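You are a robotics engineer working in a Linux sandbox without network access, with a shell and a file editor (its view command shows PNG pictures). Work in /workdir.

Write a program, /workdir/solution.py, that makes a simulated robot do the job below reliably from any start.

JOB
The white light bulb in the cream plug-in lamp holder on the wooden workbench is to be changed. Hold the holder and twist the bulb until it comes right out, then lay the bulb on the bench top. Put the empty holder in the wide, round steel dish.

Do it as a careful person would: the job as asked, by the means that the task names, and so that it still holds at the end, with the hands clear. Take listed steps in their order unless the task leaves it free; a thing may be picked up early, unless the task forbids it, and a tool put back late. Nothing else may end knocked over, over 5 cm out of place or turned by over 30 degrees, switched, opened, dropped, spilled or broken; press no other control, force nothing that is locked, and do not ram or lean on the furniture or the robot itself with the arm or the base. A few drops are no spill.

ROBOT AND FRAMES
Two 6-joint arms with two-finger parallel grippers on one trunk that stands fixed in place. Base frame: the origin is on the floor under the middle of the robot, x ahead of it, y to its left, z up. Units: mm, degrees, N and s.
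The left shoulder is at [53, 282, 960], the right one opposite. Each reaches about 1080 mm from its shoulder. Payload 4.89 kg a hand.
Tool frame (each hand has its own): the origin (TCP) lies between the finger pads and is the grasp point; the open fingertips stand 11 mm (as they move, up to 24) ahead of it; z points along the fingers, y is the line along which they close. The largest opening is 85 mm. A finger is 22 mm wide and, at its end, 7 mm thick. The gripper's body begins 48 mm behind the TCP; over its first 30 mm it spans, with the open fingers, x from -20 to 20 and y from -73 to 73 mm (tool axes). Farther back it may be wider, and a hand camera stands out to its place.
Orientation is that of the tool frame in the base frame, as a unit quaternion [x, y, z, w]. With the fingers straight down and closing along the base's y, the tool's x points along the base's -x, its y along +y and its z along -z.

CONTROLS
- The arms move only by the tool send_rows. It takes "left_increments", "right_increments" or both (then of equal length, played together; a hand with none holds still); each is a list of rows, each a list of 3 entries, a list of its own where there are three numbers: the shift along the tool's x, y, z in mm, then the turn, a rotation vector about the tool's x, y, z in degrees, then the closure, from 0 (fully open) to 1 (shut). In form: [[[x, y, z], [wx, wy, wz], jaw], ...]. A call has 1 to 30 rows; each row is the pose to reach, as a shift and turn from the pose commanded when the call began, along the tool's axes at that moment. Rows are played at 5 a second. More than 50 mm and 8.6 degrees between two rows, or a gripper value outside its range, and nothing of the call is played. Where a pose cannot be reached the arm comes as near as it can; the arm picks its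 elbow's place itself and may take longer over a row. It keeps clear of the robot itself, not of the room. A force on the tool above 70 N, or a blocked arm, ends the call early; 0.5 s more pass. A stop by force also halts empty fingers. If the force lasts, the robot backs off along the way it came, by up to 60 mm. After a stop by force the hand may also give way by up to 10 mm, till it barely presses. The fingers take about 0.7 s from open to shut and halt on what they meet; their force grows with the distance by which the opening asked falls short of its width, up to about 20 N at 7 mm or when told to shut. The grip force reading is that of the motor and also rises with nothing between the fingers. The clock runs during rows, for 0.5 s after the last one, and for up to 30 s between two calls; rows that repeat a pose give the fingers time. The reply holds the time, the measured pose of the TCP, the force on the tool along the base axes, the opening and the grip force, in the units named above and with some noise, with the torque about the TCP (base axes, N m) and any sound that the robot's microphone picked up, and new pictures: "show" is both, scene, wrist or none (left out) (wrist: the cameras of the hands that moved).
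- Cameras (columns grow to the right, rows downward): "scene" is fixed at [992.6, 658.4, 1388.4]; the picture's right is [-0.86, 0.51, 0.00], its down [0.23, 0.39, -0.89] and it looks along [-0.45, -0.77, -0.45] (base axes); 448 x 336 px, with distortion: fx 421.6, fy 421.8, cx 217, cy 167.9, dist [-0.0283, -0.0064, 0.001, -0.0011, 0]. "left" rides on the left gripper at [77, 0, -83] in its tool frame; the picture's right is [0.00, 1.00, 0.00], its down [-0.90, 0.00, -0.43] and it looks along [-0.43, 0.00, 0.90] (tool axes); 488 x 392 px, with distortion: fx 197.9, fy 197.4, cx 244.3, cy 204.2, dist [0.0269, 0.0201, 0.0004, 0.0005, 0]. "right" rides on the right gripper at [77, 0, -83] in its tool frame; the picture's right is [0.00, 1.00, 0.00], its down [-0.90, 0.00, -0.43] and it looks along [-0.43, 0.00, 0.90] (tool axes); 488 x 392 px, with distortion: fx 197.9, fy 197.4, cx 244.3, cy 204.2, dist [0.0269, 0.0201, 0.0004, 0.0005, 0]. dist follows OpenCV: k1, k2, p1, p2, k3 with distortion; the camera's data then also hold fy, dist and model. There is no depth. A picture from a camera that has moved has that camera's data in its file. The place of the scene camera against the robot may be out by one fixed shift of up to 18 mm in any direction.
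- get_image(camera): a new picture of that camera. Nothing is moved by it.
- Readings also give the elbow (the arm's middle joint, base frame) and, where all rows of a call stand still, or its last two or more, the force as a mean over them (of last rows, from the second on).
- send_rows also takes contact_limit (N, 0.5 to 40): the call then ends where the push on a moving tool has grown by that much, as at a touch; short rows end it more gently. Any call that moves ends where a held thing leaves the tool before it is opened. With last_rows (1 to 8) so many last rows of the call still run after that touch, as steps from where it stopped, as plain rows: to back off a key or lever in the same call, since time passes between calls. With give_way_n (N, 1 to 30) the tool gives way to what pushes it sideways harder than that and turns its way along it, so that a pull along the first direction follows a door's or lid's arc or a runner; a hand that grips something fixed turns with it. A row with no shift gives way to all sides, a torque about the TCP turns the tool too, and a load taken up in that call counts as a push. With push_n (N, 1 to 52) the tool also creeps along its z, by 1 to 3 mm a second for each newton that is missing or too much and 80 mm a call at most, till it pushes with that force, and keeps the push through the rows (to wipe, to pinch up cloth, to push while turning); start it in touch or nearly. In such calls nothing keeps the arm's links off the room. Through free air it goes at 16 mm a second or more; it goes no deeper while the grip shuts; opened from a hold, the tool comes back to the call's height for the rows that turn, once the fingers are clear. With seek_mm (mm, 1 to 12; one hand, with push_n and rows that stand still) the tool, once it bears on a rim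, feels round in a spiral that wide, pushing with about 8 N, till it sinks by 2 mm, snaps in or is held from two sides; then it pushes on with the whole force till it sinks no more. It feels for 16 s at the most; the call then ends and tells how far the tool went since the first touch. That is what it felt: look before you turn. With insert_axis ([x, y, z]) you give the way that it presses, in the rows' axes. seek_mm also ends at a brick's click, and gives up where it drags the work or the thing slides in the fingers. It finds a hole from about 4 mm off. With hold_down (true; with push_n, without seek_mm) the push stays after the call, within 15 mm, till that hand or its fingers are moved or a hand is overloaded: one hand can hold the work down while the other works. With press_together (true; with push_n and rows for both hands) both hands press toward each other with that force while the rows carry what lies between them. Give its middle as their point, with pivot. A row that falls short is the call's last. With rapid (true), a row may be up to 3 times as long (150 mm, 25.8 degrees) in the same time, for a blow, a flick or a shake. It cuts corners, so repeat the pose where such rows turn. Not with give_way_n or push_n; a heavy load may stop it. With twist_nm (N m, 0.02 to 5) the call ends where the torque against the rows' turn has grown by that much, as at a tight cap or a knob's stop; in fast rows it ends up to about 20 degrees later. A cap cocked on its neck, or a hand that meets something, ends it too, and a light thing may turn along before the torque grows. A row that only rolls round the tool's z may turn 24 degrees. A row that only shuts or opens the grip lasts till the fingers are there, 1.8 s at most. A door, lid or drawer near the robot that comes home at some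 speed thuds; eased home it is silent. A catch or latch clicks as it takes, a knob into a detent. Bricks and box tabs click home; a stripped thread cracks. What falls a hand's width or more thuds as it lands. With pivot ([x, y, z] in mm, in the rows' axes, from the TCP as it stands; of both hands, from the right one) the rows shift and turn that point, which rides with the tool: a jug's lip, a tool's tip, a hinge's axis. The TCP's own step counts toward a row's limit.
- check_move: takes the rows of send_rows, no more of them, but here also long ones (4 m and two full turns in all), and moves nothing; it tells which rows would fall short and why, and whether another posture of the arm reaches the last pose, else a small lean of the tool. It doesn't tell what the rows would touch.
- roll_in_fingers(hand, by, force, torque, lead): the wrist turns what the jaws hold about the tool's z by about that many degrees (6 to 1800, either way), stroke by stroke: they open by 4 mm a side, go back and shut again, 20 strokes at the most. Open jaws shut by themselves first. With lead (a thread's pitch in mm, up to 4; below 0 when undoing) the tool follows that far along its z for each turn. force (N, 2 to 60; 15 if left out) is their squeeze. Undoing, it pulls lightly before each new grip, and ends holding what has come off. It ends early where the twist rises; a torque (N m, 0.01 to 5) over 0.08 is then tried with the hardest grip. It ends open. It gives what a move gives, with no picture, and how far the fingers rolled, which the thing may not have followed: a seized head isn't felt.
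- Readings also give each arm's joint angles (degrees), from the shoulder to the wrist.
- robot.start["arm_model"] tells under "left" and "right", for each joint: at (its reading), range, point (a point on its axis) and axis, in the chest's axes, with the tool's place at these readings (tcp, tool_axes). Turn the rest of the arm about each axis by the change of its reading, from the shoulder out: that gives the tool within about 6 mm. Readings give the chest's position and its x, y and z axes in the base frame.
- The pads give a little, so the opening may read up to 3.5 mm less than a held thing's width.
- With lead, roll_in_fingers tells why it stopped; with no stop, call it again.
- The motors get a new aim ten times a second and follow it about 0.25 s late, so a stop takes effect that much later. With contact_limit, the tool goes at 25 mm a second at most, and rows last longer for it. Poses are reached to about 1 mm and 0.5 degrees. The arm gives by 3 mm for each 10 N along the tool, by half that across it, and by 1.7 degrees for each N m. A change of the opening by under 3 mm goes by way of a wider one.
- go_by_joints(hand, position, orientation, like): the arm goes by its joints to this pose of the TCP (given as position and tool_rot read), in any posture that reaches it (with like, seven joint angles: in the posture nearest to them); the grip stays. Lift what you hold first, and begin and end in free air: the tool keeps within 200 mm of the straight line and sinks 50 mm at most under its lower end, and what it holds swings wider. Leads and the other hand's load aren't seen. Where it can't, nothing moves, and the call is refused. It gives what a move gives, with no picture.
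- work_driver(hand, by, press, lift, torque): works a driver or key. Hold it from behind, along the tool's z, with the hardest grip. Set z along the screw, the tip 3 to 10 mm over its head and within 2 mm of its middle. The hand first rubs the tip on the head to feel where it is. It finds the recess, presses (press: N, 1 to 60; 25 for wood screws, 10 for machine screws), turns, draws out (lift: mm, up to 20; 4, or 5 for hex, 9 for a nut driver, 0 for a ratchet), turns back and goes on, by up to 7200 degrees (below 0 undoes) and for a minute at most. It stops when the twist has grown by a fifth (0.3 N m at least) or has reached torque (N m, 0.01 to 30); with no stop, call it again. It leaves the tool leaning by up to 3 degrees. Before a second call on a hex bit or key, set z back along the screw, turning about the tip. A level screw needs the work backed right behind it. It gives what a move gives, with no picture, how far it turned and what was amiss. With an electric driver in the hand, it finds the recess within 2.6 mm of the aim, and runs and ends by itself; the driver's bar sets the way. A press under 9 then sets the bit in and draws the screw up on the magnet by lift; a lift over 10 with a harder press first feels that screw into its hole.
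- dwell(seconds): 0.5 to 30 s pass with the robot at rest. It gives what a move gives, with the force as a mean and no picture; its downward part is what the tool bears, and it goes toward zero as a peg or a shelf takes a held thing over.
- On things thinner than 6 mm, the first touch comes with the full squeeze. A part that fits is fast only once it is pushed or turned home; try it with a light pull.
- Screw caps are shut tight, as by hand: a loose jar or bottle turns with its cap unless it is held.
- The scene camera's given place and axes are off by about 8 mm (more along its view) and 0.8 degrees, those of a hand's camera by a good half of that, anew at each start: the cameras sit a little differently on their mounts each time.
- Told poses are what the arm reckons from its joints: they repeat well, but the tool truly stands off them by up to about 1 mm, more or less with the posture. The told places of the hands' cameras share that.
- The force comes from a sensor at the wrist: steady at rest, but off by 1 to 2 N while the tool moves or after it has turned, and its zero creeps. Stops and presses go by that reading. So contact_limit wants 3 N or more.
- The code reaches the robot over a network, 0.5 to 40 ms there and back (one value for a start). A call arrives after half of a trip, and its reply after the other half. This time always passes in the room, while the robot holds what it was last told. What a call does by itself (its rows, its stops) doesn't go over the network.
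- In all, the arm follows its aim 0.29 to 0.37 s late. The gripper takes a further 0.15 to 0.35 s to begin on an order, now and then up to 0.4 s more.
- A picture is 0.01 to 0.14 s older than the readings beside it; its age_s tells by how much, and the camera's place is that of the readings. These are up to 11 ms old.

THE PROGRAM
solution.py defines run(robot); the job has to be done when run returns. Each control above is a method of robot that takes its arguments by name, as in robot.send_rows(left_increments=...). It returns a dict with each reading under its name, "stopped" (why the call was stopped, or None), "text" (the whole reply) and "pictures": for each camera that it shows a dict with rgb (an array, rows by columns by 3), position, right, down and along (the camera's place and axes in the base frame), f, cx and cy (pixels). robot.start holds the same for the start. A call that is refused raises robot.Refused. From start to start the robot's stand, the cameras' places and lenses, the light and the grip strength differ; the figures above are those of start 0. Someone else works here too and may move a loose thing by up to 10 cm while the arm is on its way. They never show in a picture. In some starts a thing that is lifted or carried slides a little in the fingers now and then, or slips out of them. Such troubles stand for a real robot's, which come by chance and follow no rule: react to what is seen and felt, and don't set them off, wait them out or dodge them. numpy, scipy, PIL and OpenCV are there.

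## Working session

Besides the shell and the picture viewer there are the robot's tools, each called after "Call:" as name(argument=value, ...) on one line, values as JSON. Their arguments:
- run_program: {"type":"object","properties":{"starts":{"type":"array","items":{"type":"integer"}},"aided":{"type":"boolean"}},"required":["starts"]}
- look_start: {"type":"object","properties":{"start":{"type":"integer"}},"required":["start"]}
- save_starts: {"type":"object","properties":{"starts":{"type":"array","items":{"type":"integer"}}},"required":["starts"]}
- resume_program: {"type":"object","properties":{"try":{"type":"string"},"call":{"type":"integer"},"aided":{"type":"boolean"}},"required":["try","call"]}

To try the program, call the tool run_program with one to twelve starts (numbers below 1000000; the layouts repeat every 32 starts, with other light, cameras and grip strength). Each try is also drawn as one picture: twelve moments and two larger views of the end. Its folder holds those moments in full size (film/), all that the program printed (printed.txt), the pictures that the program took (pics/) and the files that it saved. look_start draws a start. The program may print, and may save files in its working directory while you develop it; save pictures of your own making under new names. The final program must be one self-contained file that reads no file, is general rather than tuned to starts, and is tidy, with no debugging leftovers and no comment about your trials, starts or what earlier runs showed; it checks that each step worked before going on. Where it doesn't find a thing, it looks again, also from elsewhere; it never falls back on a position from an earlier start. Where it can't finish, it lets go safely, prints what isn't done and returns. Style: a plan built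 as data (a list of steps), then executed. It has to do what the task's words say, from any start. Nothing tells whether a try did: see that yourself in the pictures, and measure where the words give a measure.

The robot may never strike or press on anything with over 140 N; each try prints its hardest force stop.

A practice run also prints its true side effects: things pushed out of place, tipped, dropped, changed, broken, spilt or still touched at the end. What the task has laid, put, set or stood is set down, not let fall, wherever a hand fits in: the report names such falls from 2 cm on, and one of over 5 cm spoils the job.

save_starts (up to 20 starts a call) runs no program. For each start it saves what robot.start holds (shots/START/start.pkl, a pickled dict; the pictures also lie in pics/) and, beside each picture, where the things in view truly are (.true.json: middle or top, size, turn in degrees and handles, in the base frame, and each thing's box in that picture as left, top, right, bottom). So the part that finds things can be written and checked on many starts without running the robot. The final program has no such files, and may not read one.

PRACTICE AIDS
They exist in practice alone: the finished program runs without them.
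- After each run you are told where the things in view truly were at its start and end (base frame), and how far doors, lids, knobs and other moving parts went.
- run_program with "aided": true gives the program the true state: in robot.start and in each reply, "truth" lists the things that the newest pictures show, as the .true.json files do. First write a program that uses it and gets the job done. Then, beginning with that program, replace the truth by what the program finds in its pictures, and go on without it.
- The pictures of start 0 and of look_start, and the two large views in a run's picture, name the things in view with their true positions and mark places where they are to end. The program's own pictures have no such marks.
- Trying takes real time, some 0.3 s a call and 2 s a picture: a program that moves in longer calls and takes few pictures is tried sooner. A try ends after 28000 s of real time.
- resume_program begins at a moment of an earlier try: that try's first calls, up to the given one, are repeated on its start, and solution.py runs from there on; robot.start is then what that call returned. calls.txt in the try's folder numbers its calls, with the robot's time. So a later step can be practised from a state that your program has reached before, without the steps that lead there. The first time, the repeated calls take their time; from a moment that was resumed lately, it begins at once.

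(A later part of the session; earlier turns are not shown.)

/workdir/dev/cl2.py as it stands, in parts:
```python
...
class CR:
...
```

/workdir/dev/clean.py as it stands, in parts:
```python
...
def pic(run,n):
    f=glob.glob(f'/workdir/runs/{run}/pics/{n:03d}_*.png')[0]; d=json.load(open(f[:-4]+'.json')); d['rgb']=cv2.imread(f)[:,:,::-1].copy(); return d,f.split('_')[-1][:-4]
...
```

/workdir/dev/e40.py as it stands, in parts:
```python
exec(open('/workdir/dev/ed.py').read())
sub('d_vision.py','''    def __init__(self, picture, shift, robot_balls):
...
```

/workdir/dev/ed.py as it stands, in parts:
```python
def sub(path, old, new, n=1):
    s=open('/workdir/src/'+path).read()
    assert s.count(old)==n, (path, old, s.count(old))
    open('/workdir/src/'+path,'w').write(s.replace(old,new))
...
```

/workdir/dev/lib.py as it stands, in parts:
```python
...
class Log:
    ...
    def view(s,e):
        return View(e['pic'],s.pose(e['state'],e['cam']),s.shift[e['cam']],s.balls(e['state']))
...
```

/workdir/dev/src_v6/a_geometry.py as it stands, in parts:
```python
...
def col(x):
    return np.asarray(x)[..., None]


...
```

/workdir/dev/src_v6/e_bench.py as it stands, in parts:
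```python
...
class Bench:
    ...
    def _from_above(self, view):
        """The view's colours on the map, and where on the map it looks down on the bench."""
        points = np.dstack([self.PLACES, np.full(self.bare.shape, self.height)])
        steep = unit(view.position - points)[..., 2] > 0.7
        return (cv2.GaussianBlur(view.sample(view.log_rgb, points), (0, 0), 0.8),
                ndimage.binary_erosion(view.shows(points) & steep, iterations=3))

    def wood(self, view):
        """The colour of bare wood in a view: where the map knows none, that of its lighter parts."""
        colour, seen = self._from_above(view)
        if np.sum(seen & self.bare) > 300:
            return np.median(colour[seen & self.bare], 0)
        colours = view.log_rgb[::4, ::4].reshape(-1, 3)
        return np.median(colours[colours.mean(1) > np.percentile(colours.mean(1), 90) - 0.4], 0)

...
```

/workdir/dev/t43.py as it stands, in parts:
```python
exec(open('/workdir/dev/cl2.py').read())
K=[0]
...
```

View /workdir/runs/035_start62345/film.png

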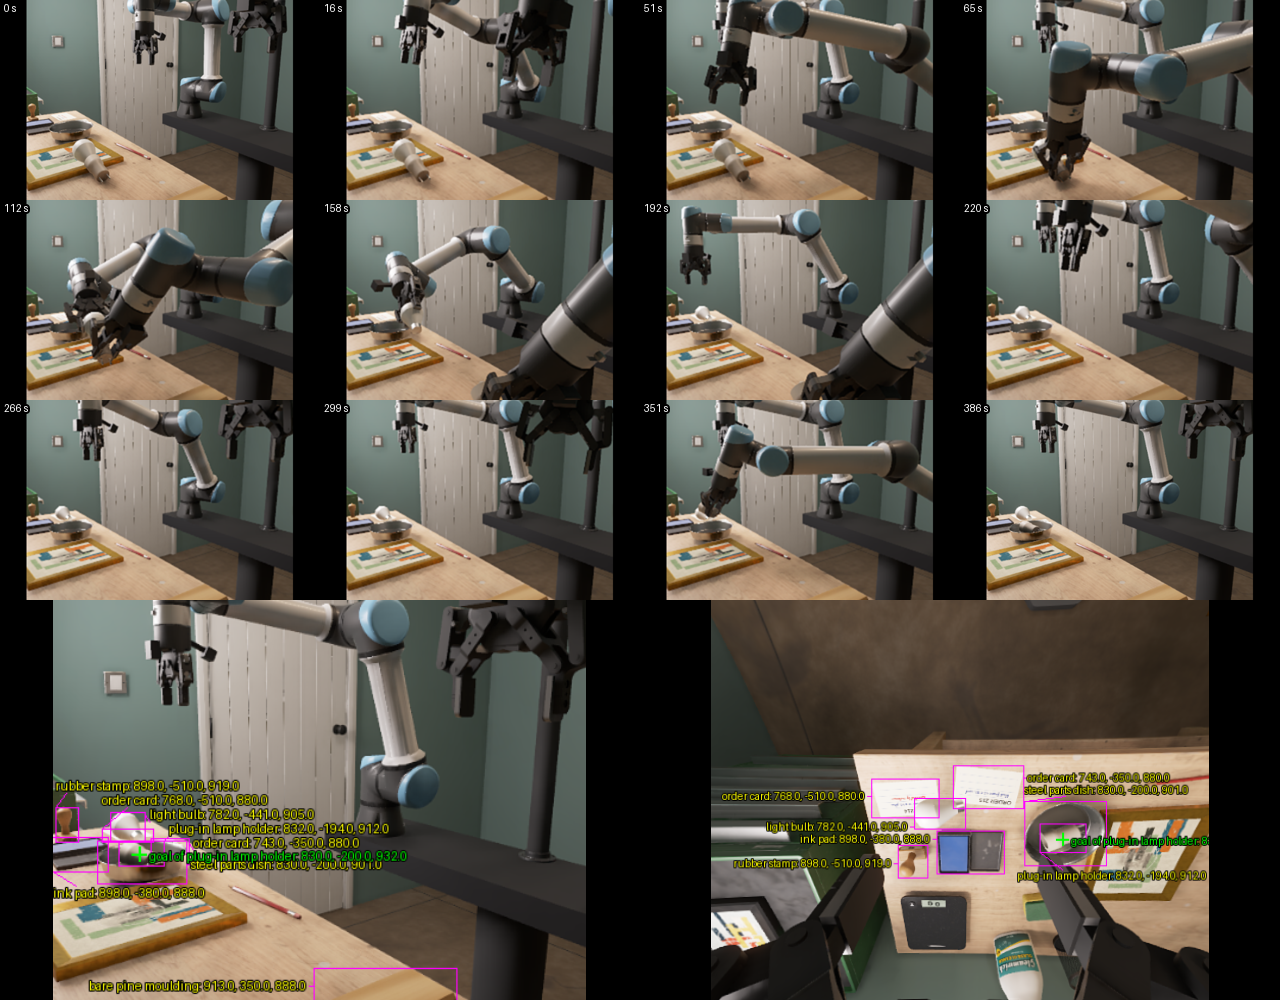

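```bash
cd /workdir && cat dev/pm.py dev/cl2.py; cat src/e_bench.py; sed -n 245,345p src/g_job.py
```

```text
import sys,cv2,glob,numpy as np
# pm.py run cols scale prefix...
run=sys.argv[1]; cols=int(sys.argv[2]); sc=float(sys.argv[3]); T=[]
for p in sys.argv[4:]:
    for f in sorted(glob.glob(f'/workdir/runs/{run}/pics/{int(p):03d}_*.png')):
        im=cv2.resize(cv2.imread(f),(int(488*sc),int(392*sc)),interpolation=cv2.INTER_CUBIC); cv2.putText(im,f.split('/')[-1],(5,18),0,0.55,(0,255,255),1); T.append(im)
while len(T)%cols: T.append(T[0]*0)
cv2.imwrite('/workdir/dev/m.png',np.vstack([np.hstack(T[k:k+cols]) for k in range(0,len(T),cols)]))
exec(open('/workdir/dev/clean.py').read())
class CR:
    def __init__(s,r,cal=True):
        s.run=r; s.files=[f for f in sorted(glob.glob(f'/workdir/runs/{r}/pics/*.png')) if not f.split('/')[-1].startswith('000')]
        s.nums=[int(f.split('/')[-1][:3]) for f in s.files]
        cache=f'/workdir/runs/{r}/cal.pkl'
        if os.path.exists(cache): s.err,hb=pickle.load(open(cache,'rb')); s.bench=Bench.__new__(Bench); s.bench.height=hb[0]; s.bench._set_bare(hb[1]); return
        s.err={h:np.zeros(6) for h in HANDS}; pairs=[]
        for k,h in enumerate(HANDS):
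            V=[s.view(n,85.) for n in s.nums[3*k:3*k+3]]; s.err[h]=camera_error(V,880.); pairs.append([s.view(n,85.) for n in s.nums[3*k:3*k+2]])
        s.bench=Bench(pairs); pickle.dump((s.err,(s.bench.height,s.bench.bare)),open(cache,'wb'))
    def view(s,n,w):
        d,h=pic(s.run,n); c,A=campose(d); R=A@mount[h][1].T; R=frame(R[:,2],R[:,0]); P=c-R@mount[h][0]
        q=L0.arms[h].solve(P[None],R[None])[0]; b=L0.arms[h].body(q,hand_balls(w))[0]
        return View(d,(P,R),s.err[h],b)
# ---------------------------------------------------------------- the bench

class Bench:
    """The bench top: its height, and a map of where it is bare wood."""

    CELL = 4.0
    CORNER = np.array([400.0, -700.0])
    PLACES = CORNER + CELL * np.dstack(np.mgrid[:225, :350])
    CLUTTER = 35.0      # how high whatever is not bare wood is taken to stand

    def __init__(self, pairs):
        """pairs: for each camera, two views from above. Bare wood has the last word on the height."""
        views = [view for pair in pairs for view in pair]
        self.bare = np.zeros(self.PLACES.shape[:2], bool)
        self.height = self._level(pairs, self.PLACES[::2, ::2].reshape(-1, 2), np.arange(600.0, 1060.0, 4.0))
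        self._map(views)
        wood = self.PLACES[self.distance > 12]
        if len(wood) < 500:
            raise Trouble("too little of the bench top is in sight")
        self.height = self._level(pairs, wood[::1 + len(wood) // 20000], self.height + np.arange(-30, 8, 0.5))
        self._map(views)

    @staticmethod
    def _level(pairs, places, heights):
        """The height at which the two views of each pair show the same grain at these places."""
        def likeness(height):
            points, total = np.column_stack([places, np.full(len(places), height)])[None], 0.0
            for pair in pairs:
                seen = pair[0].shows(points) & pair[1].shows(points)
                a, b = (view.sample(view.grain, points)[seen] for view in pair)
                total += a @ b / np.sqrt((a @ a + 10) * (b @ b + 10)) * np.sqrt(seen.mean())
            return total
        return max(heights, key=likeness)

    def _from_above(self, view):
        """The view's colours on the map, and where on the map it looks down on the bench."""
        points = np.dstack([self.PLACES, np.full(self.bare.shape, self.height)])
        steep = unit(view.position - points)[..., 2] > 0.7
        return (cv2.GaussianBlur(view.sample(view.log_rgb, points), (0, 0), 0.8),
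                ndimage.binary_erosion(view.shows(points) & steep, iterations=3))

    def wood(self, view):
        """The colour of bare wood in a view: where the map knows none, that of its lighter parts."""
        colour, seen = self._from_above(view)
        if np.sum(seen & self.bare) > 300:
            return np.median(colour[seen & self.bare], 0)
        colours = view.log_rgb[::4, ::4].reshape(-1, 3)
        return np.median(colours[colours.mean(1) > np.percentile(colours.mean(1), 90) - 0.4], 0)

    def _map(self, views):
        """Renew the map wherever these views show the bench from above."""
        shown, taken = np.zeros_like(self.bare), np.zeros_like(self.bare)
        for view in views:
            colour, seen = self._from_above(view)
            colour -= self.wood(view)
            light = colour.mean(2)
            odd = (norm(np.diff(colour, axis=2)) > 0.11) | (light < -0.6) | (np.hypot(*np.gradient(light)) > 0.045)
            labels, _ = ndimage.label(odd & seen, np.ones((3, 3)))
            extents = [max(s.stop - s.start for s in box) for box in ndimage.find_objects(labels)]
            taken |= np.array([0, *extents])[labels] * self.CELL > 32
            shown |= seen
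        self._set_bare(np.where(shown, ~taken, self.bare))

    def mark_taken(self, point):
        self._set_bare(self.bare & (norm(self.PLACES - point[:2]) > 20))

    def _set_bare(self, bare):
        self.bare, self.distance = bare, ndimage.distance_transform_edt(bare) * self.CELL

    def room(self, points):
        """How far it is from under these points to the nearest place that is not bare."""
        cells = np.rint((points[..., :2] - self.CORNER) / self.CELL).astype(int)
        cells = np.clip(cells, 0, np.array(self.bare.shape) - 1)
        return self.distance[cells[..., 0], cells[..., 1]]

    def over_top(self, balls):
        return (balls[..., 2] - balls[..., 3]).min(-1) - self.height

    def in_clutter(self, balls):
        """By how many mm in all these balls reach into what may stand on the bench."""
        above = np.maximum(balls[..., 2] - self.height - self.CLUTTER, 0)
        return np.maximum(balls[..., 3] + 4 - np.hypot(self.room(balls), above), 0).sum(-1)

    def inward(self, points):
        """How far these points lie behind the bench's front edge."""
        return points[..., 0] - np.percentile(self.PLACES[self.distance > 12][:, 0], 0.5) + 12


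def search(shape, views, bench, near=None, within=170.0, keep=4):
    """Where a shape may be resting, anywhere or near a place, the best-fitting pose first."""
    places = bench.PLACES[::2, ::2].reshape(-1, 2)
    if near is not None:
        places = places[norm(places - near[:2]) < within]
    pale = [view.pale(bench.wood(view), shape.darkest) for view in views]
    around = heading([0, 90, 180, 270]) / 2
    spots = np.array([(s, *(shape.radius(s) * offset)) for s in shape.inside for offset in around])

    def good_sight(middles):
        """For each view, whether it looks down on these places with nothing in the way."""
        fringe = middles[:, None] + 80 * around
        return np.array([view.shows(fringe).all(1) & (unit(view.position - middles)[:, 2] > 0.7) for view in views])

    def over_views(sight, values):
        return (sight * np.array(values)).sum(0) / (sight.sum(0) + 1e-6)

    def paleness(sight, points):
        return over_views(sight, [view.sample(image, points).mean(1) for view, image in zip(views, pale)])

    def colour_bonus(sight, origin, axis):
        return shape.colour * paleness(sight, origin[:, None] + axis[:, None] * spots[:, :1] + spots[:, 1:])

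    def edge_score(view, origin, axis):
        points, pieces = (a[:, ::2] for a in outline(shape, origin, axis, view.position))
        found, lengths = view.agreement(points, pieces, 3.0)
        return (found * view.shows(points)).sum(1) / lengths.sum(1)

    found = []
    for (rise, slope), under in product(shape.rests, (0,) if near is None else (0, DISH_FLOOR)):
        level = bench.height + under + rise + shape.middle * np.sin(np.radians(slope))
        middles = np.column_stack([places, np.full(len(places), level)])
        middles = middles[paleness(good_sight(middles), middles[:, None] + shape.radius(shape.middle) * around) > 0.3]
        if not len(middles):
            continue
        sight = good_sight(middles)
        for azimuth in range(0, 360, 360 if abs(slope) == 90 else 12 if slope > 0 else 30):
            axis = np.broadcast_to(heading(azimuth, slope), middles.shape)
            origin = middles - axis * shape.middle
            score = over_views(sight, [edge_score(view, origin, axis) for view in views]) \
                + colour_bonus(sight, origin, axis)
            found += [Thing(shape, origin[i], axis[i], score[i]) for i in np.argsort(-score)[:12] if sight[:, i].any()]
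    fitted = []
    for thing in distinct(found, 6 * keep):
        sight = good_sight(thing.middle()[None])
        thing = refine(thing, [view for view, good in zip(views, sight) if good], 4.0, 6.0,
                       resting_on(bench.height), rounds=10, tries=150)
        thing.match += colour_bonus(sight, thing.origin[None], thing.axis[None])[0] - 0.08 * (sight.sum() < 2)
        fitted.append(thing)
    return distinct(fitted, keep)


def distinct(things, count):
    """The best-fitting few that differ in place or direction."""
    chosen = []
    for thing in sorted(things, key=lambda t: -t.match):
        if len(chosen) < count and all(norm(thing.middle() - other.middle()) > 14
                                       or dot(thing.axis, other.axis) < 0.8 for other in chosen):
            chosen.append(thing)
    return chosen


                view.correct(self.camera_error[hand])
            pairs.append(views)
        self.bench = Bench(pairs)
        for shape in (LAMP, DISH):
            self.hints[shape] = search(shape, sum(pairs, []), self.bench)
        for dish in self.hints[DISH][:1]:
            if dish.match > DISH.sure:
                self.lying[DISH] = dish

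    def close_look(self, point):
        """Pictures of a place from near by and from two sides, by a free hand if one gets there."""
        views, point = [], np.array([*point[:2], self.bench.height + 20])
        free = [hand for hand in HANDS if hand not in self.held]
        for hands, sight in [(free, far * PAST_FINGERS) for far in (240, 310, 370)] + [(self.held, 240 * PAST_LOAD)]:
            for azimuth in (-35, 35):
                view = plan_view(self, hands, point, sight, azimuth)
                if view:
                    self.travel(*view)
                    views.append(self.look(view[0]))
            if views:
                break
        return views

    def places_to_look(self, shape):
        """Where a thing was last, what the survey hinted at, and then what new overviews suggest."""
        if shape in self.last_seen:
            yield self.last_seen[shape]
        yield from (thing.middle() for thing in self.hints.pop(shape, [])[:3])
        for places in self.SURVEYS:
            for hand in sorted(HANDS, key=lambda each: each in self.held):
                if hand in self.held:
                    self.set_down(hand)
                views = self.overview(hand, places)
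                self.make_way(hand)
                for thing in search(shape, views, self.bench)[:2] if views else ():
                    if thing.match > shape.sure - 0.15:
                        yield thing.middle()

    def could_be(self, thing, views):
        """Whether a find is whole, not a part of something else, and not ruled out before."""
        if thing.shape is LAMP and match(HOLDER, thing.origin[None], thing.axis[None], views, 0.5) < self.FITS_AS_PART:
            return False
        others = [other.balls() for shape, other in self.lying.items() if shape not in (thing.shape, DISH)]
        return all(gap(thing.balls(), balls) > -10 for balls in others) \
            and all(other.shape is not thing.shape or other.shift_from(thing) > 8 for other in self.ruled_out)

    def find(self, shape):
        """Look for a thing from place to place, till it is seen from close by."""
        for hand in list(self.held):
            self.make_way(hand)
        for place in self.places_to_look(shape):
            views = self.close_look(place)
            for thing in search(shape, views, self.bench, place) if views else ():
                if thing.match > shape.sure and self.could_be(thing, views):
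                    self.lying[shape], self.last_seen[shape] = thing, thing.middle()
                    return thing
        self.lying.pop(shape, None)
        self.ruled_out.clear()
        raise Lost(f"the {shape.name} is nowhere to be seen")

    def still_there(self, thing, hand):
        """A fresh, close measure of a thing that should be lying where it was seen."""
        view = self.look(hand)
        seen = max((refine(thing, [view], mm, mm, resting_on(self.bench.height)) for mm in (2.5, 5.0)),
                   key=lambda fit: fit.match)
        if seen.match < self.FITS_LYING:
            self.ruled_out.append(self.lying.pop(thing.shape))
            raise Trouble(f"the {thing.shape.name} is not where it was seen")
        self.lying[thing.shape], self.last_seen[thing.shape] = seen, seen.middle()
        return seen

    def measure_load(self, hand, cameras):
        """See how a thing sits in a hand now, as it may slide there. Tells how far it has shifted."""
        views = [self.look(camera, at_load_of=hand) for camera in cameras]
        before, pose = self.load(hand), self.pose(hand)
        seen = in_fingers(before, views, *pose, self.opening(hand))
        if seen.match < self.FITS_HELD:
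            self.take_anew(hand)
        self.held[hand] = seen.seen_from(*pose)
        return seen.shift_from(before)

    def dish_shows_holder(self):
        """Whether the holder is seen in the dish: as it was let go, or anywhere else in there."""
        views, resting = self.close_look(self.lying[DISH].origin), resting_on(self.bench.height)
        dish = refine(self.lying[DISH], views, 4.0, 2.0, resting)
        holders = [refine(self.lying[HOLDER], views, 4.0, 6.0, resting),
                   *search(HOLDER, views, self.bench, dish.origin, 45.0)]
        return dish.match > self.FITS_LYING and any(holder.match > self.FITS_LYING and lies_in(holder, dish)
                                                    for holder in holders)

    def bulb_shows_in_holder(self, keeper):
        lamp = self.load(keeper)
        bulb = refine(Thing(BULB, lamp.at(3), lamp.axis), [self.look(keeper, at_load_of=keeper)], 4.0, 3.0,
                      lambda rows: 0.002 * norm(flat(rows.origin - lamp.origin, lamp.axis)) ** 2)
        return bulb.match > self.FITS_AS_PART

    # handling

    def make_way(self, hand):
        """Take a hand to its own side: high up if it is empty, else low and still over the bench."""
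        if hand in self.held:
```

```bash
cd /workdir && python3 dev/pm.py 035_start62345 4 0.7 2 5 7 10 12 15 55 62 65 67 69 150
```

```text
(no output)
```

View /workdir/dev/m.png

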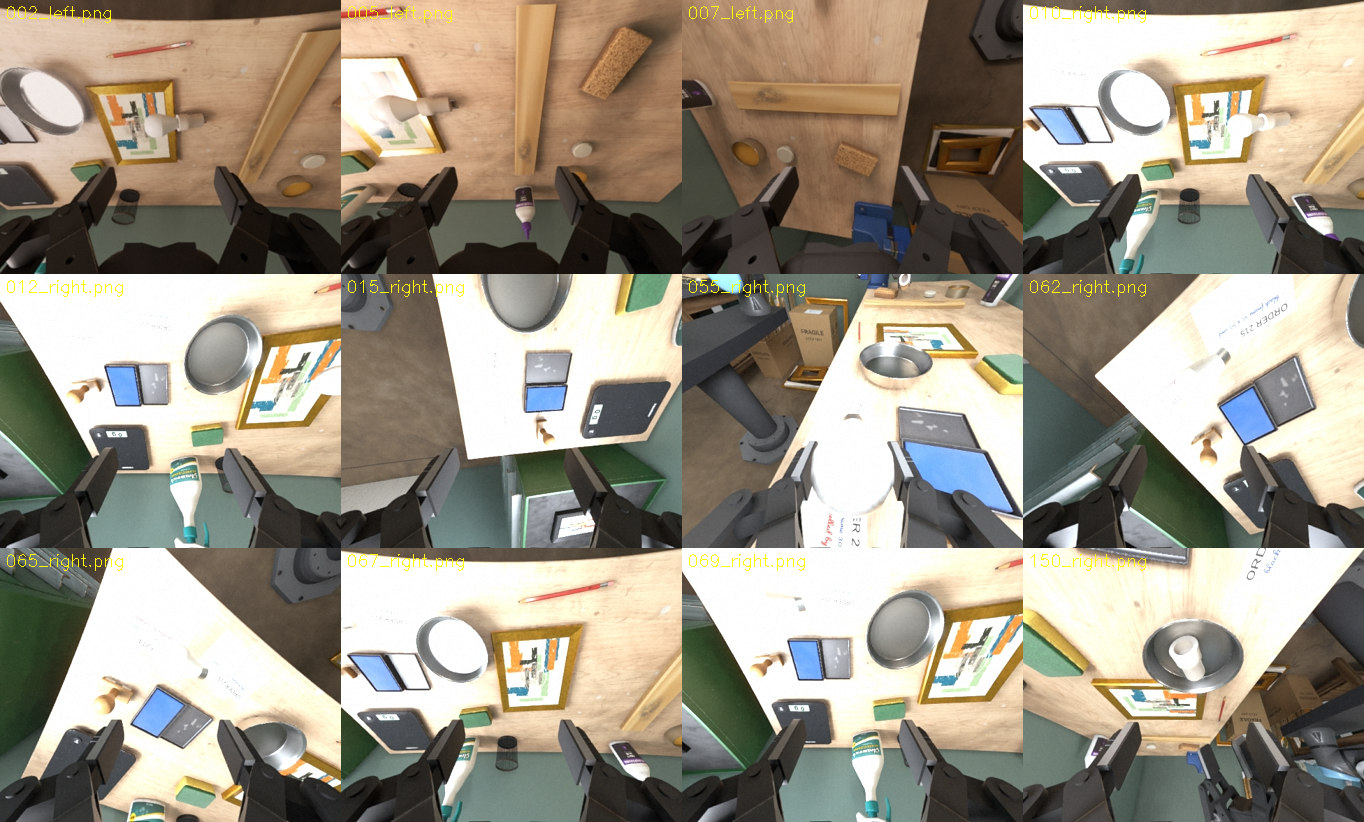

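```bash
cd /workdir && cat dev/clean.py | head -40; grep -n "class View" -A75 src/*.py | cut -d- -f3- | head -130; cat dev/build.sh; cat dev/ed.py; nproc
```

```text
# helpers for runs made with the clean build (pictures only)
exec(open('/workdir/dev/lib.py').read())
import json,os
L0=Log('019_start124')
def pic(run,n):
    f=glob.glob(f'/workdir/runs/{run}/pics/{n:03d}_*.png')[0]; d=json.load(open(f[:-4]+'.json')); d['rgb']=cv2.imread(f)[:,:,::-1].copy(); return d,f.split('_')[-1][:-4]
def campose(d): return np.array(d['position']),np.array([d['right'],d['down'],d['along']]).T
mount={}
for h in HANDS:
    e=L0.get('survey',h)[0]; P,R=L0.pose(e['state'],h); c,A=campose(e['pic']); mount[h]=(R.T@(c-P),R.T@A)
run='018_start124'
shift={'left':np.array([-1.1,.2,1.]),'right':np.array([.6,1.6,-2.3])}
def tp(n):
    d,h=pic(run,n); c,A=campose(d); R=A@mount[h][1].T; R=frame(R[:,2],R[:,0]); return d,h,c-R@mount[h][0],R
def view(n,w):
    d,h,P,R=tp(n); q=L0.arms[h].solve(P[None],R[None])[0]; b=L0.arms[h].body(q,hand_balls(w))[0]
    return View(d,(P,R),np.r_[shift[h],0,0,0][:6],b),P,R
class FakeRobot:
    class Refused(Exception): pass
def park(J,h,P,R,w=85.):
    q=J.arms[h].solve(P[None],R[None])[0][0]; a=np.zeros(7); a[Arm.JOINTS]=q
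    J.readings.update({h+'_position':P,h+'_tool_rot':Rotation.from_matrix(R).as_quat(),h+'_joint angles':a,h+'_gripper_width':w})
src/d_vision.py:3:class View:
    """One picture from a hand's camera, with its edges and with what the robot hides in it."""

    BLURS = (0.0, 1.2, 2.5, 5.0)

    def __init__(self, picture, tool, error, robot_balls):
        self.tool, self.position = tool, np.array(picture["position"])
        self.axes = np.array([picture["right"], picture["down"], picture["along"]]).T
        self.correct(error)
        self.lens = np.array([[picture["f"], 0, picture["cx"]],
                              [0, picture.get("fy", picture["f"]), picture["cy"]], [0, 0, 1]], np.float32)
        self.dist = np.array(picture.get("dist", np.zeros(5)), np.float32)
        self.log_rgb = np.log(picture["rgb"].astype(np.float32) + 12)
        grey = self.log_rgb.mean(2)
        self.grain = np.tanh(40 * (cv2.GaussianBlur(grey, (0, 0), 0.8) - cv2.GaussianBlur(grey, (0, 0), 2.5)))
        self.edges = self._edges()
        self.depth = self._depth(robot_balls)

    def correct(self, error):
        """Move the camera to where it truly sits: by a shift and then a turn about the TCP, in tool axes."""
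        position, axes = self.tool
        spin = Rotation.from_rotvec(axes @ error[3:], degrees=True).as_matrix()
        self.position = position + spin @ (self.position - position + axes @ error[:3])
        self.axes = (spin @ self.axes).astype(np.float32)

    def _edges(self):
        """Edge strength from 0 to 1, as a vector at twice the edge normal's angle, at each blur."""
        smooth = cv2.GaussianBlur(self.log_rgb, (0, 0), 0.8)
        grey = smooth.mean(2, keepdims=True)
        smooth = grey + 2 * (cv2.GaussianBlur(smooth, (0, 0), 0.8) - cv2.GaussianBlur(grey, (0, 0), 0.8)[..., None])
        gx, gy = (cv2.Sobel(smooth, cv2.CV_32F, dx, 1 - dx, scale=1 / 8) for dx in (1, 0))
        xx, yy, xy = (gx * gx).mean(2), (gy * gy).mean(2), (gx * gy).mean(2)
        shading = sum(cv2.GaussianBlur(g, (0, 0), 3.5) ** 2 for g in (gx, gy)).mean(2)
        sharp = np.clip(1.25 * (1 - shading / (xx + yy + 1e-9)), 0, 1)
        field = np.dstack([xx - yy, 2 * xy]) * col(sharp / (cv2.dilate(xx + yy, np.ones((5, 5))) + 0.018 ** 2))
        return [cv2.GaussianBlur(field, (0, 0), blur) * np.hypot(1, blur) if blur else field
                for blur in self.BLURS]

    def _depth(self, balls):
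        """For each pixel, how far its ray goes before it meets one of the balls."""
        rows, columns = self.log_rgb.shape[:2]
        pixels = np.dstack(np.meshgrid(np.arange(1, columns, 3.0), np.arange(1, rows, 3.0)))
        rays = cv2.undistortPoints(pixels.reshape(-1, 1, 2), self.lens, self.dist)[:, 0]
        rays = unit(np.column_stack([rays, np.ones(len(rays))])) @ self.axes.T
        centres = balls[:, :3] - self.position
        outside = norm(centres) > balls[:, 3] + 5
        centres, radii = centres[outside], balls[outside, 3]
        along = rays @ centres.T
        inside = (radii + 1) ** 2 - dot(centres, centres) + along ** 2
        reach = np.where((inside > 0) & (along > 0), along - np.sqrt(np.abs(inside)), 9999.0).min(1)
        depth = cv2.erode(reach.reshape(pixels.shape[:2]).astype(np.float32), np.ones((2, 2)))
        return cv2.resize(depth, (columns, rows), interpolation=cv2.INTER_NEAREST)

    def pale(self, wood, darkest):
        """From 0 to 1, how much each pixel looks white, cream or grey beside this wood."""
        colour = cv2.GaussianBlur(self.log_rgb, (0, 0), 1.2) - wood
        light, (green, blue) = colour.mean(2), np.moveaxis(np.diff(colour, axis=2), 2, 0)
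        signs = [(green + blue + 0.5 * np.maximum(light - 0.1, 0) - 0.02) / 0.14, (0.6 - green - blue) / 0.1,
                 (0.1 - np.abs(blue - 1.2 * green)) / 0.04, (light + darkest) / 0.2]
        return np.clip(np.min(signs, 0), 0, 1)

    def project(self, points):
        """Columns and rows of base-frame points; those outside the lens's field land far off."""
        local = (points - self.position).astype(np.float32) @ self.axes
        ahead = np.maximum(local[..., 2], 1e-2)
        x, y = np.clip(local[..., 0] / ahead, -3, 3), np.clip(local[..., 1] / ahead, -3, 3)
        k1, k2, p1, p2, k3 = self.dist
        r = np.minimum(x * x + y * y, 3)
        gain = 1 + r * (k1 + r * (k2 + r * k3))
        return (self.lens[0, 2] + self.lens[0, 0] * (x * gain + 2 * p1 * x * y + p2 * (r + 2 * x * x)),
                self.lens[1, 2] + self.lens[1, 1] * (y * gain + 2 * p2 * x * y + p1 * (r + 2 * y * y)))

    def sample(self, image, points):
        return cv2.remap(image, *self.project(points), cv2.INTER_LINEAR)

    def shows(self, points):
#!/bin/bash
# build.sh [dev [extra]]
cd /workdir; cat src/*.py > solution.py
if [ "$1" = dev ]; then cat dev/hook.py >> solution.py; [ -n "$2" ] && cat "$2" >> solution.py; fi
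python3 -c "import ast;ast.parse(open('solution.py').read())"; wc -l solution.py
def sub(path, old, new, n=1):
    s=open('/workdir/src/'+path).read()
    assert s.count(old)==n, (path, old, s.count(old))
    open('/workdir/src/'+path,'w').write(s.replace(old,new))
def between(path, a, b, new):
    s=open('/workdir/src/'+path).read()
    assert s.count(a)==1,(a,s.count(a)); i=s.index(a); j=s.index(b,i)
    open('/workdir/src/'+path,'w').write(s[:i]+new+s[j:])
2
```

```bash
cd /workdir && cat > dev/t_map.py <<'E'
import sys
exec(open('/workdir/dev/cl2.py').read())
T=[]
for r in sys.argv[1:]:
    c=CR(r); b=c.bench
    im=np.dstack([b.bare*120+np.minimum(b.distance,60)*2]*3).astype(np.uint8)
    im=cv2.resize(im[40:190],None,fx=2,fy=2,interpolation=cv2.INTER_NEAREST); cv2.putText(im,r,(5,18),0,0.55,(0,255,255),1); T.append(im)
while len(T)%2: T.append(T[0]*0)
cv2.imwrite('/workdir/dev/m.png',np.vstack([np.hstack(T[k:k+2]) for k in range(0,len(T),2)]))
E
python3 dev/t_map.py 035_start62345 035_start40111
```

```text
(no output)
```

View /workdir/dev/m.png

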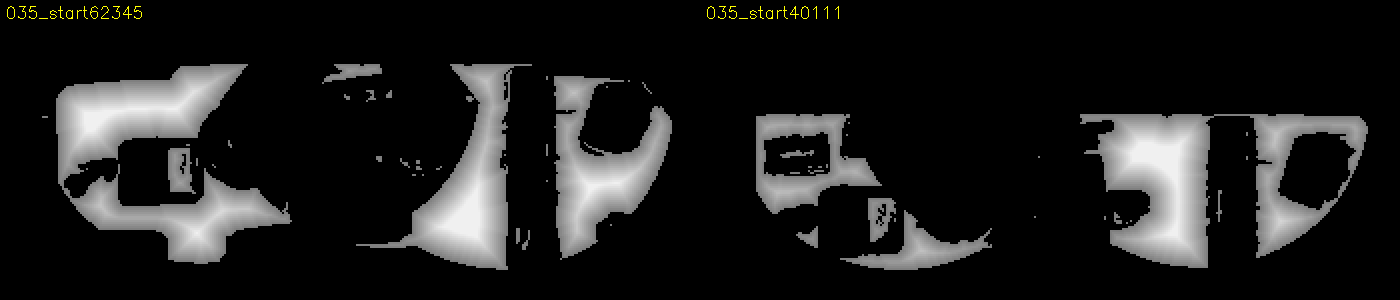

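```bash
cd /workdir && cat > dev/t_sat.py <<'E'
import sys
exec(open('/workdir/dev/cl2.py').read())
runs=sorted(os.path.basename(r) for r in glob.glob('/workdir/runs/0[23]*') if os.path.exists(r+'/solution.py') and 'pickle' not in open(r+'/solution.py').read() and len(glob.glob(r+'/pics/*.png'))>20)
print(len(runs))
for r in runs:
    fs=[f for f in sorted(glob.glob(f'/workdir/runs/{r}/pics/*.png')) if not f.split('/')[-1].startswith('000')][:6]
    o=[]
    for k in (0,1,3,4):
        im=cv2.imread(fs[k])[:200].astype(int); o.append('%3d/%3d'%(100*(im.max(2)>=250).mean(),100*(im.min(2)>=235).mean()))
    print(r.ljust(18),*o,sep='   ')
E
python3 dev/t_sat.py
```

```text
60
025_start128           4/  4     0/  0     0/  0     0/  0
025_start129          14/  9     8/  3     0/  0    21/  5
025_start130           3/  3     0/  0    27/ 11     1/  1
025_start131          48/ 10    39/  9    41/ 16    18/  4
025_start132           0/  1     3/  2     0/  1     6/  5
025_start133           2/  3     0/  0     6/  8     4/  2
025_start134           1/  3     0/  0    20/ 14     4/  1
025_start135           8/  3     2/  1     0/  1     2/  3
025_start137           1/  4     0/  0     0/  0     0/  0
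025_start138           1/  0     3/  0     0/  1     3/  0
025_start142           0/  0     0/  0     0/  0     0/  0
025_start143           0/  1     3/  2     6/  1     2/  2
031_start160           0/  0     1/  4     0/  1     0/  0
031_start161           5/  4     1/  2    20/ 13     2/  5
031_start162           8/  3    10/  6    12/  7     0/  0
031_start163           4/  4     3/  1     3/  3     0/  0
031_start164          14/  1     3/  0     4/  4     0/  0
031_start165           0/  0     0/  0     4/  1    11/  7
031_start166           0/  0     0/  0     0/  0    15/ 12
031_start167           2/  3     3/  2     1/  1     7/  4
031_start169           0/  0     2/  3    14/  7    12/  2
031_start170           0/  0     0/  1    18/  7    16/  6
031_start174           3/  4     6/  5     2/  1     0/  0
031_start175           1/  2     1/  1     4/  4    11/  6
032_start1001         28/ 11    19/  9     2/  2    14/ 11
032_start1002          1/  0     4/  0     0/  0     0/  0
032_start1003         15/  5     6/  5     0/  1     0/  0
032_start1004          4/  3     6/  1    13/  8    13/ 12
032_start1005          0/  0     2/  1     5/  5     0/  1
032_start1006         14/  4     4/  4     0/  1    22/  9
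032_start1007         12/  8    17/  5     0/  0     0/  0
032_start1008          9/ 11     8/  7     0/  0     0/  0
032_start1009          0/  1     0/  0     0/  0     0/  0
032_start1010          1/  3     1/  2     1/  2     2/  8
032_start1011          2/  3     0/  1     1/  5     0/  5
032_start1012         12/  3     5/  4     5/  7     8/  9
034_start2017          0/  1     1/  1     0/  0     0/  3
034_start2018          2/  2     0/  1    11/  5     0/  0
034_start2019          3/  4     8/  6    20/  8    19/ 12
034_start2020         13/  1     3/  0     0/  3     0/  0
034_start2021          1/  2     0/  0     7/  8    28/ 17
034_start2022          4/  4     7/  6     0/  1     0/  0
034_start2023          0/  1     0/  0     0/  0     0/  0
034_start2024          2/  2     0/  0     7/  5     1/  0
034_start2025          4/  4     0/  0    15/  9    11/ 11
034_start2026         13/  9     5/  3     0/  3     0/  0
034_start2028          4/  4     7/  4     6/  8     0/  0
034_start2029          5/  3     3/  2    12/  5     0/  0
035_start106789        4/  3     5/  1     1/  1     1/  2
035_start217890        7/  5     6/  6     4/  5     0/  0
035_start328901        0/  2     4/  4    16/  7    18/  9
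035_start40111        22/ 11    10/  2     0/  0     0/  0
035_start439012        0/  0     1/  2     0/  0     6/  6
035_start51234         7/  4     9/  6     1/  5     8/  9
035_start540123        6/  3     4/  2     0/  1     5/  1
035_start62345         0/  0    10/  6    67/ 38    65/ 51
035_start651240        3/  3     0/  1     0/  0     0/  0
035_start73456         0/  0     0/  0     0/  1     2/  5
035_start84567         0/  2     3/  4     2/  1     0/  0
035_start95678         2/  3     0/  0     1/  1     1/  0
```

```bash
cd /workdir && cat > dev/t_sat2.py <<'E'
import sys
exec(open('/workdir/dev/cl2.py').read())
for r,n,boxes in (('035_start62345',10,[(330,90,400,140),(300,220,390,250),(120,10,300,40),(420,30,470,70),(20,60,90,120)]),('035_start62345',12,[(40,20,120,60),(200,10,400,30),(170,200,200,250),(250,260,330,280),(200,60,240,90)])):
    d,h=pic(r,n); im=d['rgb'].astype(float)
    for x0,y0,x1,y1 in boxes:
        p=im[y0:y1,x0:x1].reshape(-1,3); m=np.median(p,0); print(r,n,(x0,y0),m,np.diff(np.log(m+12)).round(3),p.std(0).round(1))
d,h=pic('035_start62345',10); im=cv2.GaussianBlur(d['rgb'].astype(np.float32),(0,0),1.5)
m=np.zeros(im.shape[:2],bool); m[10:140,300:470]=1; m[140:260,300:400]=1
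p=im[m]
for b in range(130,256,10):
    q=p[(p[:,2]>=b)&(p[:,2]<b+10)]
    if len(q)>20: mm=np.median(q,0); print(b,len(q),mm.round(),np.diff(np.log(mm+12)).round(3))
T=[]
for r in ('035_start62345','025_start131','032_start1001'):
    fs=[f for f in sorted(glob.glob(f'/workdir/runs/{r}/pics/*.png')) if not f.split('/')[-1].startswith('000')][:6]
    row=[]
    for k in (0,1,3,4):
        im=cv2.imread(fs[k]); g=cv2.GaussianBlur(im,(0,0),1.0); o=im.copy(); o[g.min(2)>=225]=(255,200,0); o[g.min(2)>=238]=(255,0,0); row.append(cv2.resize(o[:300],None,fx=.7,fy=.7))
    T.append(np.hstack(row))
cv2.imwrite('/workdir/dev/m.png',np.vstack(T))
E
python3 dev/t_sat2.py
```

```text
035_start62345 10 (330, 90) [254. 239. 202.] [-0.1 -0.2] [24.7 36.6 51. ]
035_start62345 10 (300, 220) [236. 208. 174.] [-0.1 -0.2] [24.6 27.9 38.4]
035_start62345 10 (120, 10) [254. 253. 241.] [-0. -0.] [73.  79.7 84.1]
035_start62345 10 (420, 30) [255. 241. 205.] [-0.1 -0.2] [1.6 6.4 6.5]
035_start62345 10 (20, 60) [255. 255. 255.] [0. 0.] [2.7 2.4 2.4]
035_start62345 12 (40, 20) [255. 255. 255.] [0. 0.] [0.9 1.  1. ]
035_start62345 12 (200, 10) [255. 255. 254.] [ 0. -0.] [ 1.   1.3 10.6]
035_start62345 12 (170, 200) [79.5 82.  85. ] [0. 0.] [83.1 82.6 79.8]
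035_start62345 12 (250, 260) [147. 135. 121.] [-0.1 -0.1] [57.3 49.7 44.7]
035_start62345 12 (200, 60) [255. 255. 255.] [0. 0.] [5.7 5.2 5.1]
130 485 [198. 166. 135.] [-0.2 -0.2]
140 626 [208. 178. 146.] [-0.1 -0.2]
150 1099 [217. 188. 156.] [-0.1 -0.2]
160 1393 [228. 199. 165.] [-0.1 -0.2]
170 2247 [238. 209. 176.] [-0.1 -0.2]
180 3548 [247. 221. 186.] [-0.1 -0.2]
190 5878 [253. 231. 195.] [-0.1 -0.2]
200 7209 [254. 240. 205.] [-0.1 -0.2]
210 3623 [254. 248. 214.] [-0.  -0.1]
220 1548 [254. 254. 224.] [-0.  -0.1]
230 820 [254. 254. 234.] [-0.  -0.1]
240 383 [253. 252. 244.] [-0. -0.]
250 1103 [254. 254. 254.] [-0. -0.]
```

View /workdir/dev/m.png

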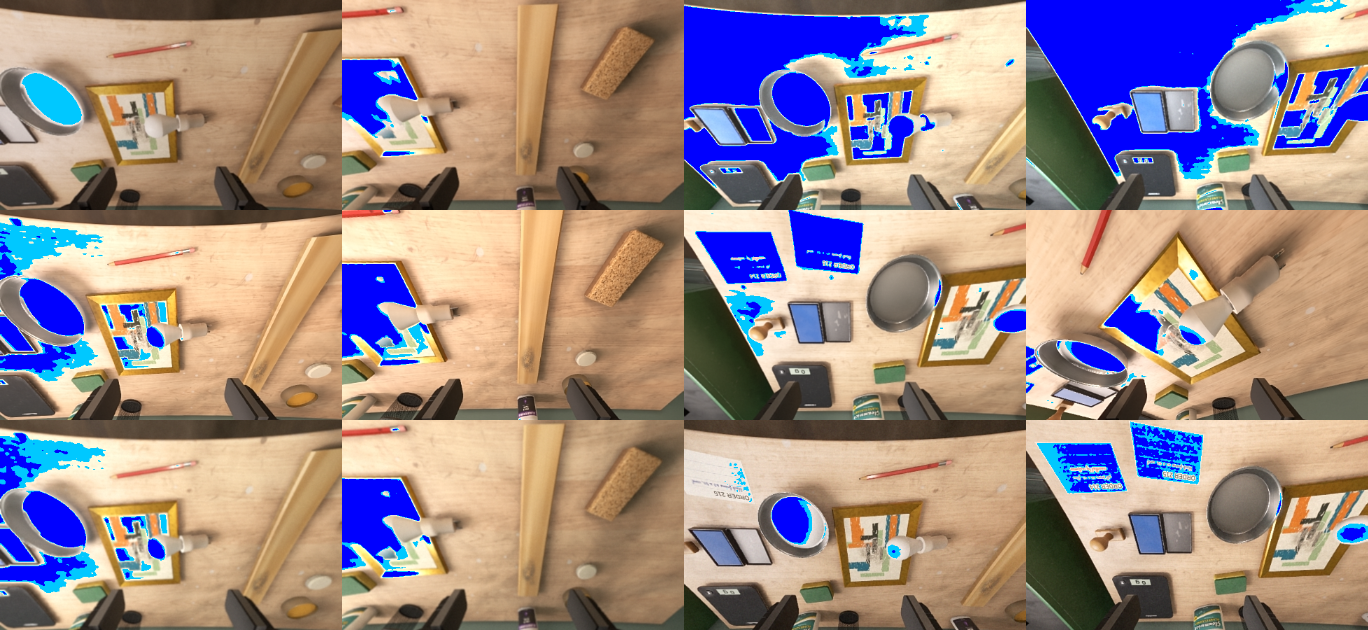

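```bash
cd /workdir && cp -r src dev/src_v4 && cat dev/lib.py | head -30 && cat dev/hook.py && grep -n "wood(" src/*.py && cat > /tmp/e.py <<'E'
exec(open('/workdir/dev/ed.py').read())
sub('d_vision.py','''    BLURS = (0.0, 1.2, 2.5, 5.0)
''','''    BLURS = (0.0, 1.2, 2.5, 5.0)
    CLIPPED = np.log(250.0 + 12)    # from here on a channel of log_rgb is overexposed
''')
sub('e_bench.py','''        colour, seen = self._from_above(view)
        if np.sum(seen & self.bare) > 300:
            return np.median(colour[seen & self.bare], 0)
        colours = view.log_rgb[::4, ::4].reshape(-1, 3)
        return np.median(colours[colours.mean(1) > np.percentile(colours.mean(1), 90) - 0.4], 0)
''','''        colour, seen = self._from_above(view)
        colours = colour[seen & self.bare & (colour.max(2) < view.CLIPPED)]
        if len(colours) < 300:
            colours = view.log_rgb[view.log_rgb.max(2) < view.CLIPPED][::16]
            colours = colours[colours.mean(1) > np.percentile(colours.mean(1), 90) - 0.4]
        return np.median(colours, 0)
''')
sub('e_bench.py','''        """Renew the map wherever these views show the bench from above."""''','''        """Renew the map wherever these views show the bench from above, with two colour channels unclipped."""''')
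sub('e_bench.py','''            colour -= self.wood(view)
            light = colour.mean(2)
''','''            clipped, colour = colour > view.CLIPPED, colour - self.wood(view)
            colour = np.where(clipped, col(colour.max(2)), colour)
            light = colour.mean(2)
''')
sub('e_bench.py','''            shown |= seen
''','''            shown |= seen & (clipped.sum(2) < 2)
''')
E
python3 /tmp/e.py; sed -n 1,60p src/a_*.py | grep -n "def col" -A3
```

```text
import glob,pickle,sys,time,numpy as np
np.set_printoptions(precision=1,suppress=True,linewidth=200)
for _f in sorted(glob.glob('/workdir/src/*.py')): exec(compile(open(_f).read(),_f,'exec'))
HN,BN,DN='plug-in lamp holder','light bulb','steel parts dish'
SH={s.name:s for s in (LAMP,HOLDER,BULB,DISH)}
class Log:
    def __init__(s,run):
        d=pickle.load(open(f'/workdir/runs/{run}/log.pkl','rb')); s.log=d['log']; s.start=d['start']; s.d=d
        s.arms={h:Arm(s.start['arm_model'][h],np.array(s.start['chest position'])) for h in HANDS}
        s.shift={h:np.r_[x,0,0,0][:6] for h,x in (s.log[-1].get('shift') or {h:np.zeros(3) for h in HANDS}).items()}
    def pose(s,st,h): return np.array(st[h+'_position'],float),Rotation.from_quat(st[h+'_tool_rot']).as_matrix()
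    def balls(s,st):
        out=[]
        for h in HANDS:
            q=np.array(st[h+'_joint angles'])[Arm.JOINTS][None]
            out+= [s.arms[h].forward(q)[2][0],place_balls(hand_balls(min(85,st[h+'_gripper_width'])),*s.pose(st,h))]
        return np.vstack(out)
    def view(s,e):
        return View(e['pic'],s.pose(e['state'],e['cam']),s.shift[e['cam']],s.balls(e['state']))
    def get(s,tag,cam=None): return [e for e in s.log if tag in e['tag'] and cam in (None,e['cam'])]
    def truth(s,e,n):
        t=[t for t in e['state'].get('truth',[]) if t['name']==n]; return np.array(t[0]['centre']) if t else None
    def shots(s,h):
        E=s.get('survey',h)[:2]
        return [(s.view(e),*s.pose(e['state'],h),e['state'][h+'_gripper_width']) for e in E]
    def calibrate(s):
        for h in HANDS: s.shift[h]=np.zeros(3); s.shift[h]=camera_shift(s.shots(h))
    def bench(s):
        return Bench([[s.view(e) for e in s.get('survey',h)[:2]] for h in HANDS])
def draw(view,things,sc=2,crop=None,mask=False):

# ======== development hook
import pickle as _pk, time as _tm, traceback as _tb
np.set_printoptions(precision=1,suppress=True,linewidth=200)
_JD=dict(Job.__dict__);_LOG=[];_TXT=[];_TR={};_J=[None]
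_N={'lamp':('plug-in lamp holder',-40.),'holder':('plug-in lamp holder',-40.),'bulb':('light bulb',35.),'dish':('steel parts dish',21.)}
def _p(*a): _TXT.append('%6.1f '%_J[0].readings.get('time_s',0)+' '.join(str(x) for x in a))
def _err(t):
    n,s=_N[t.shape.name]
    e='' if n not in _TR else ' err %s'%(t.at(s)-np.array(_TR[n]['centre']))
    return '%s m=%.2f at %s az %.0f sl %.0f%s'%(t.shape.name,t.match,t.at(s),np.degrees(np.arctan2(t.axis[1],t.axis[0])),slope_of(t.axis),e)
_call=Rig.call
def _c(self,control,**a):
    _J[0]=self
    try: return _call(self,control,**a)
    finally:
        r=self.readings; _J.append(0)
        for t in r.get('truth') or []: _TR[t['name']]=t
        tag='/'.join(f.name for f in _tb.extract_stack() if f.name in _JD or f.name in('travel','feel','back_off','set_fingers'))
        if control=='get_image':
            _LOG.append(dict(tag=tag,cam=a['camera'],pic=r['pictures'][a['camera']],state={k:v for k,v in r.items() if k not in('pictures','text')},held={h:(t.shape.name,t.origin,t.axis) for h,t in self.held.items()},shift=dict(self.camera_error)))
            _p('#%d PIC'%(len(_J)-1),len(_LOG)-1,tag,a['camera'],[(t['name'][-6:],t['centre'],t.get('tilt')) for t in r.get('truth') or [] if t['name'] in ('plug-in lamp holder','light bulb','steel parts dish')])
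        else:
            h='left' if 'left_increments' in a or a.get('hand')=='left' else 'right'; P,R=self.pose(h)
            _p('#%d'%(len(_J)-1),control[:4],tag,h,len(a.get(h+'_increments',[])),P,'z',np.round(R[:,2]*10),'w',r[h+'_gripper_width'],'q',self.joints(h).round(),'F',r.get(h+'_wrist_force'),(r.get('stopped') or '')[:90],r['text'][r['text'].find('sound'):][:80].replace('\n',' ') if 'sound' in r['text'] else '')
Rig.call=_c
_search,_refine,_cs=search,refine,camera_error
_in=[0]
def search(shape,views,*a,**k):
    t=_tm.time(); _in[0]=1; F=_search(shape,views,*a,**k); _in[0]=0
    _p('SEARCH %.1fs'%(_tm.time()-t),' | '.join(_err(f) for f in F[:3])); return F
def refine(*a,**k):
    f=_refine(*a,**k)
    if not _in[0]: _p('FIT',_err(f))
    return f
_inf=in_fingers
def in_fingers(*a):
    _in[0]=1; f=_inf(*a); _in[0]=0; _p("FIT",_err(f),"shift %.0f"%f.shift_from(a[0])); return f
def camera_error(*s):
    t=_tm.time(); x=_cs(*s); _p("SHIFT",x,"%.1fs"%(_tm.time()-t)); return x
def _timed(n):
    f=globals()[n]
    def g(*a,**k):
        t=_tm.time(); r=f(*a,**k); _p('PLAN',n,'%.1fs'%(_tm.time()-t),None if r is None else r[0]); return r
    globals()[n]=g
for _n in('plan_grasp','plan_twisting','plan_hand_over','plan_set_down'): _timed(_n)
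_att=attempt
def attempt(goal,act,job):
    _J[0]=job; _p('STEP',goal,'bench',job.bench and job.bench.height); ok=_att(goal,act,job); _p('TROUBLE' if ok else 'OK'); return ok
_run=run
def run(robot):
    try: _run(robot)
    finally:
        open('full.txt','w').write('\n'.join(_TXT)+'\n'); b=_J[0].bench
        _pk.dump(dict(log=_LOG,start=robot.start,bench=b and (b.height,b.bare)),open('log.pkl','wb'))
src/e_bench.py:42:    def wood(self, view):
src/e_bench.py:55:            colour -= self.wood(view)
src/e_bench.py:94:    pale = [view.pale(bench.wood(view), shape.darkest) for view in views]
48:def col(x):
49-    return np.asarray(x)[..., None]
50-
51-
```

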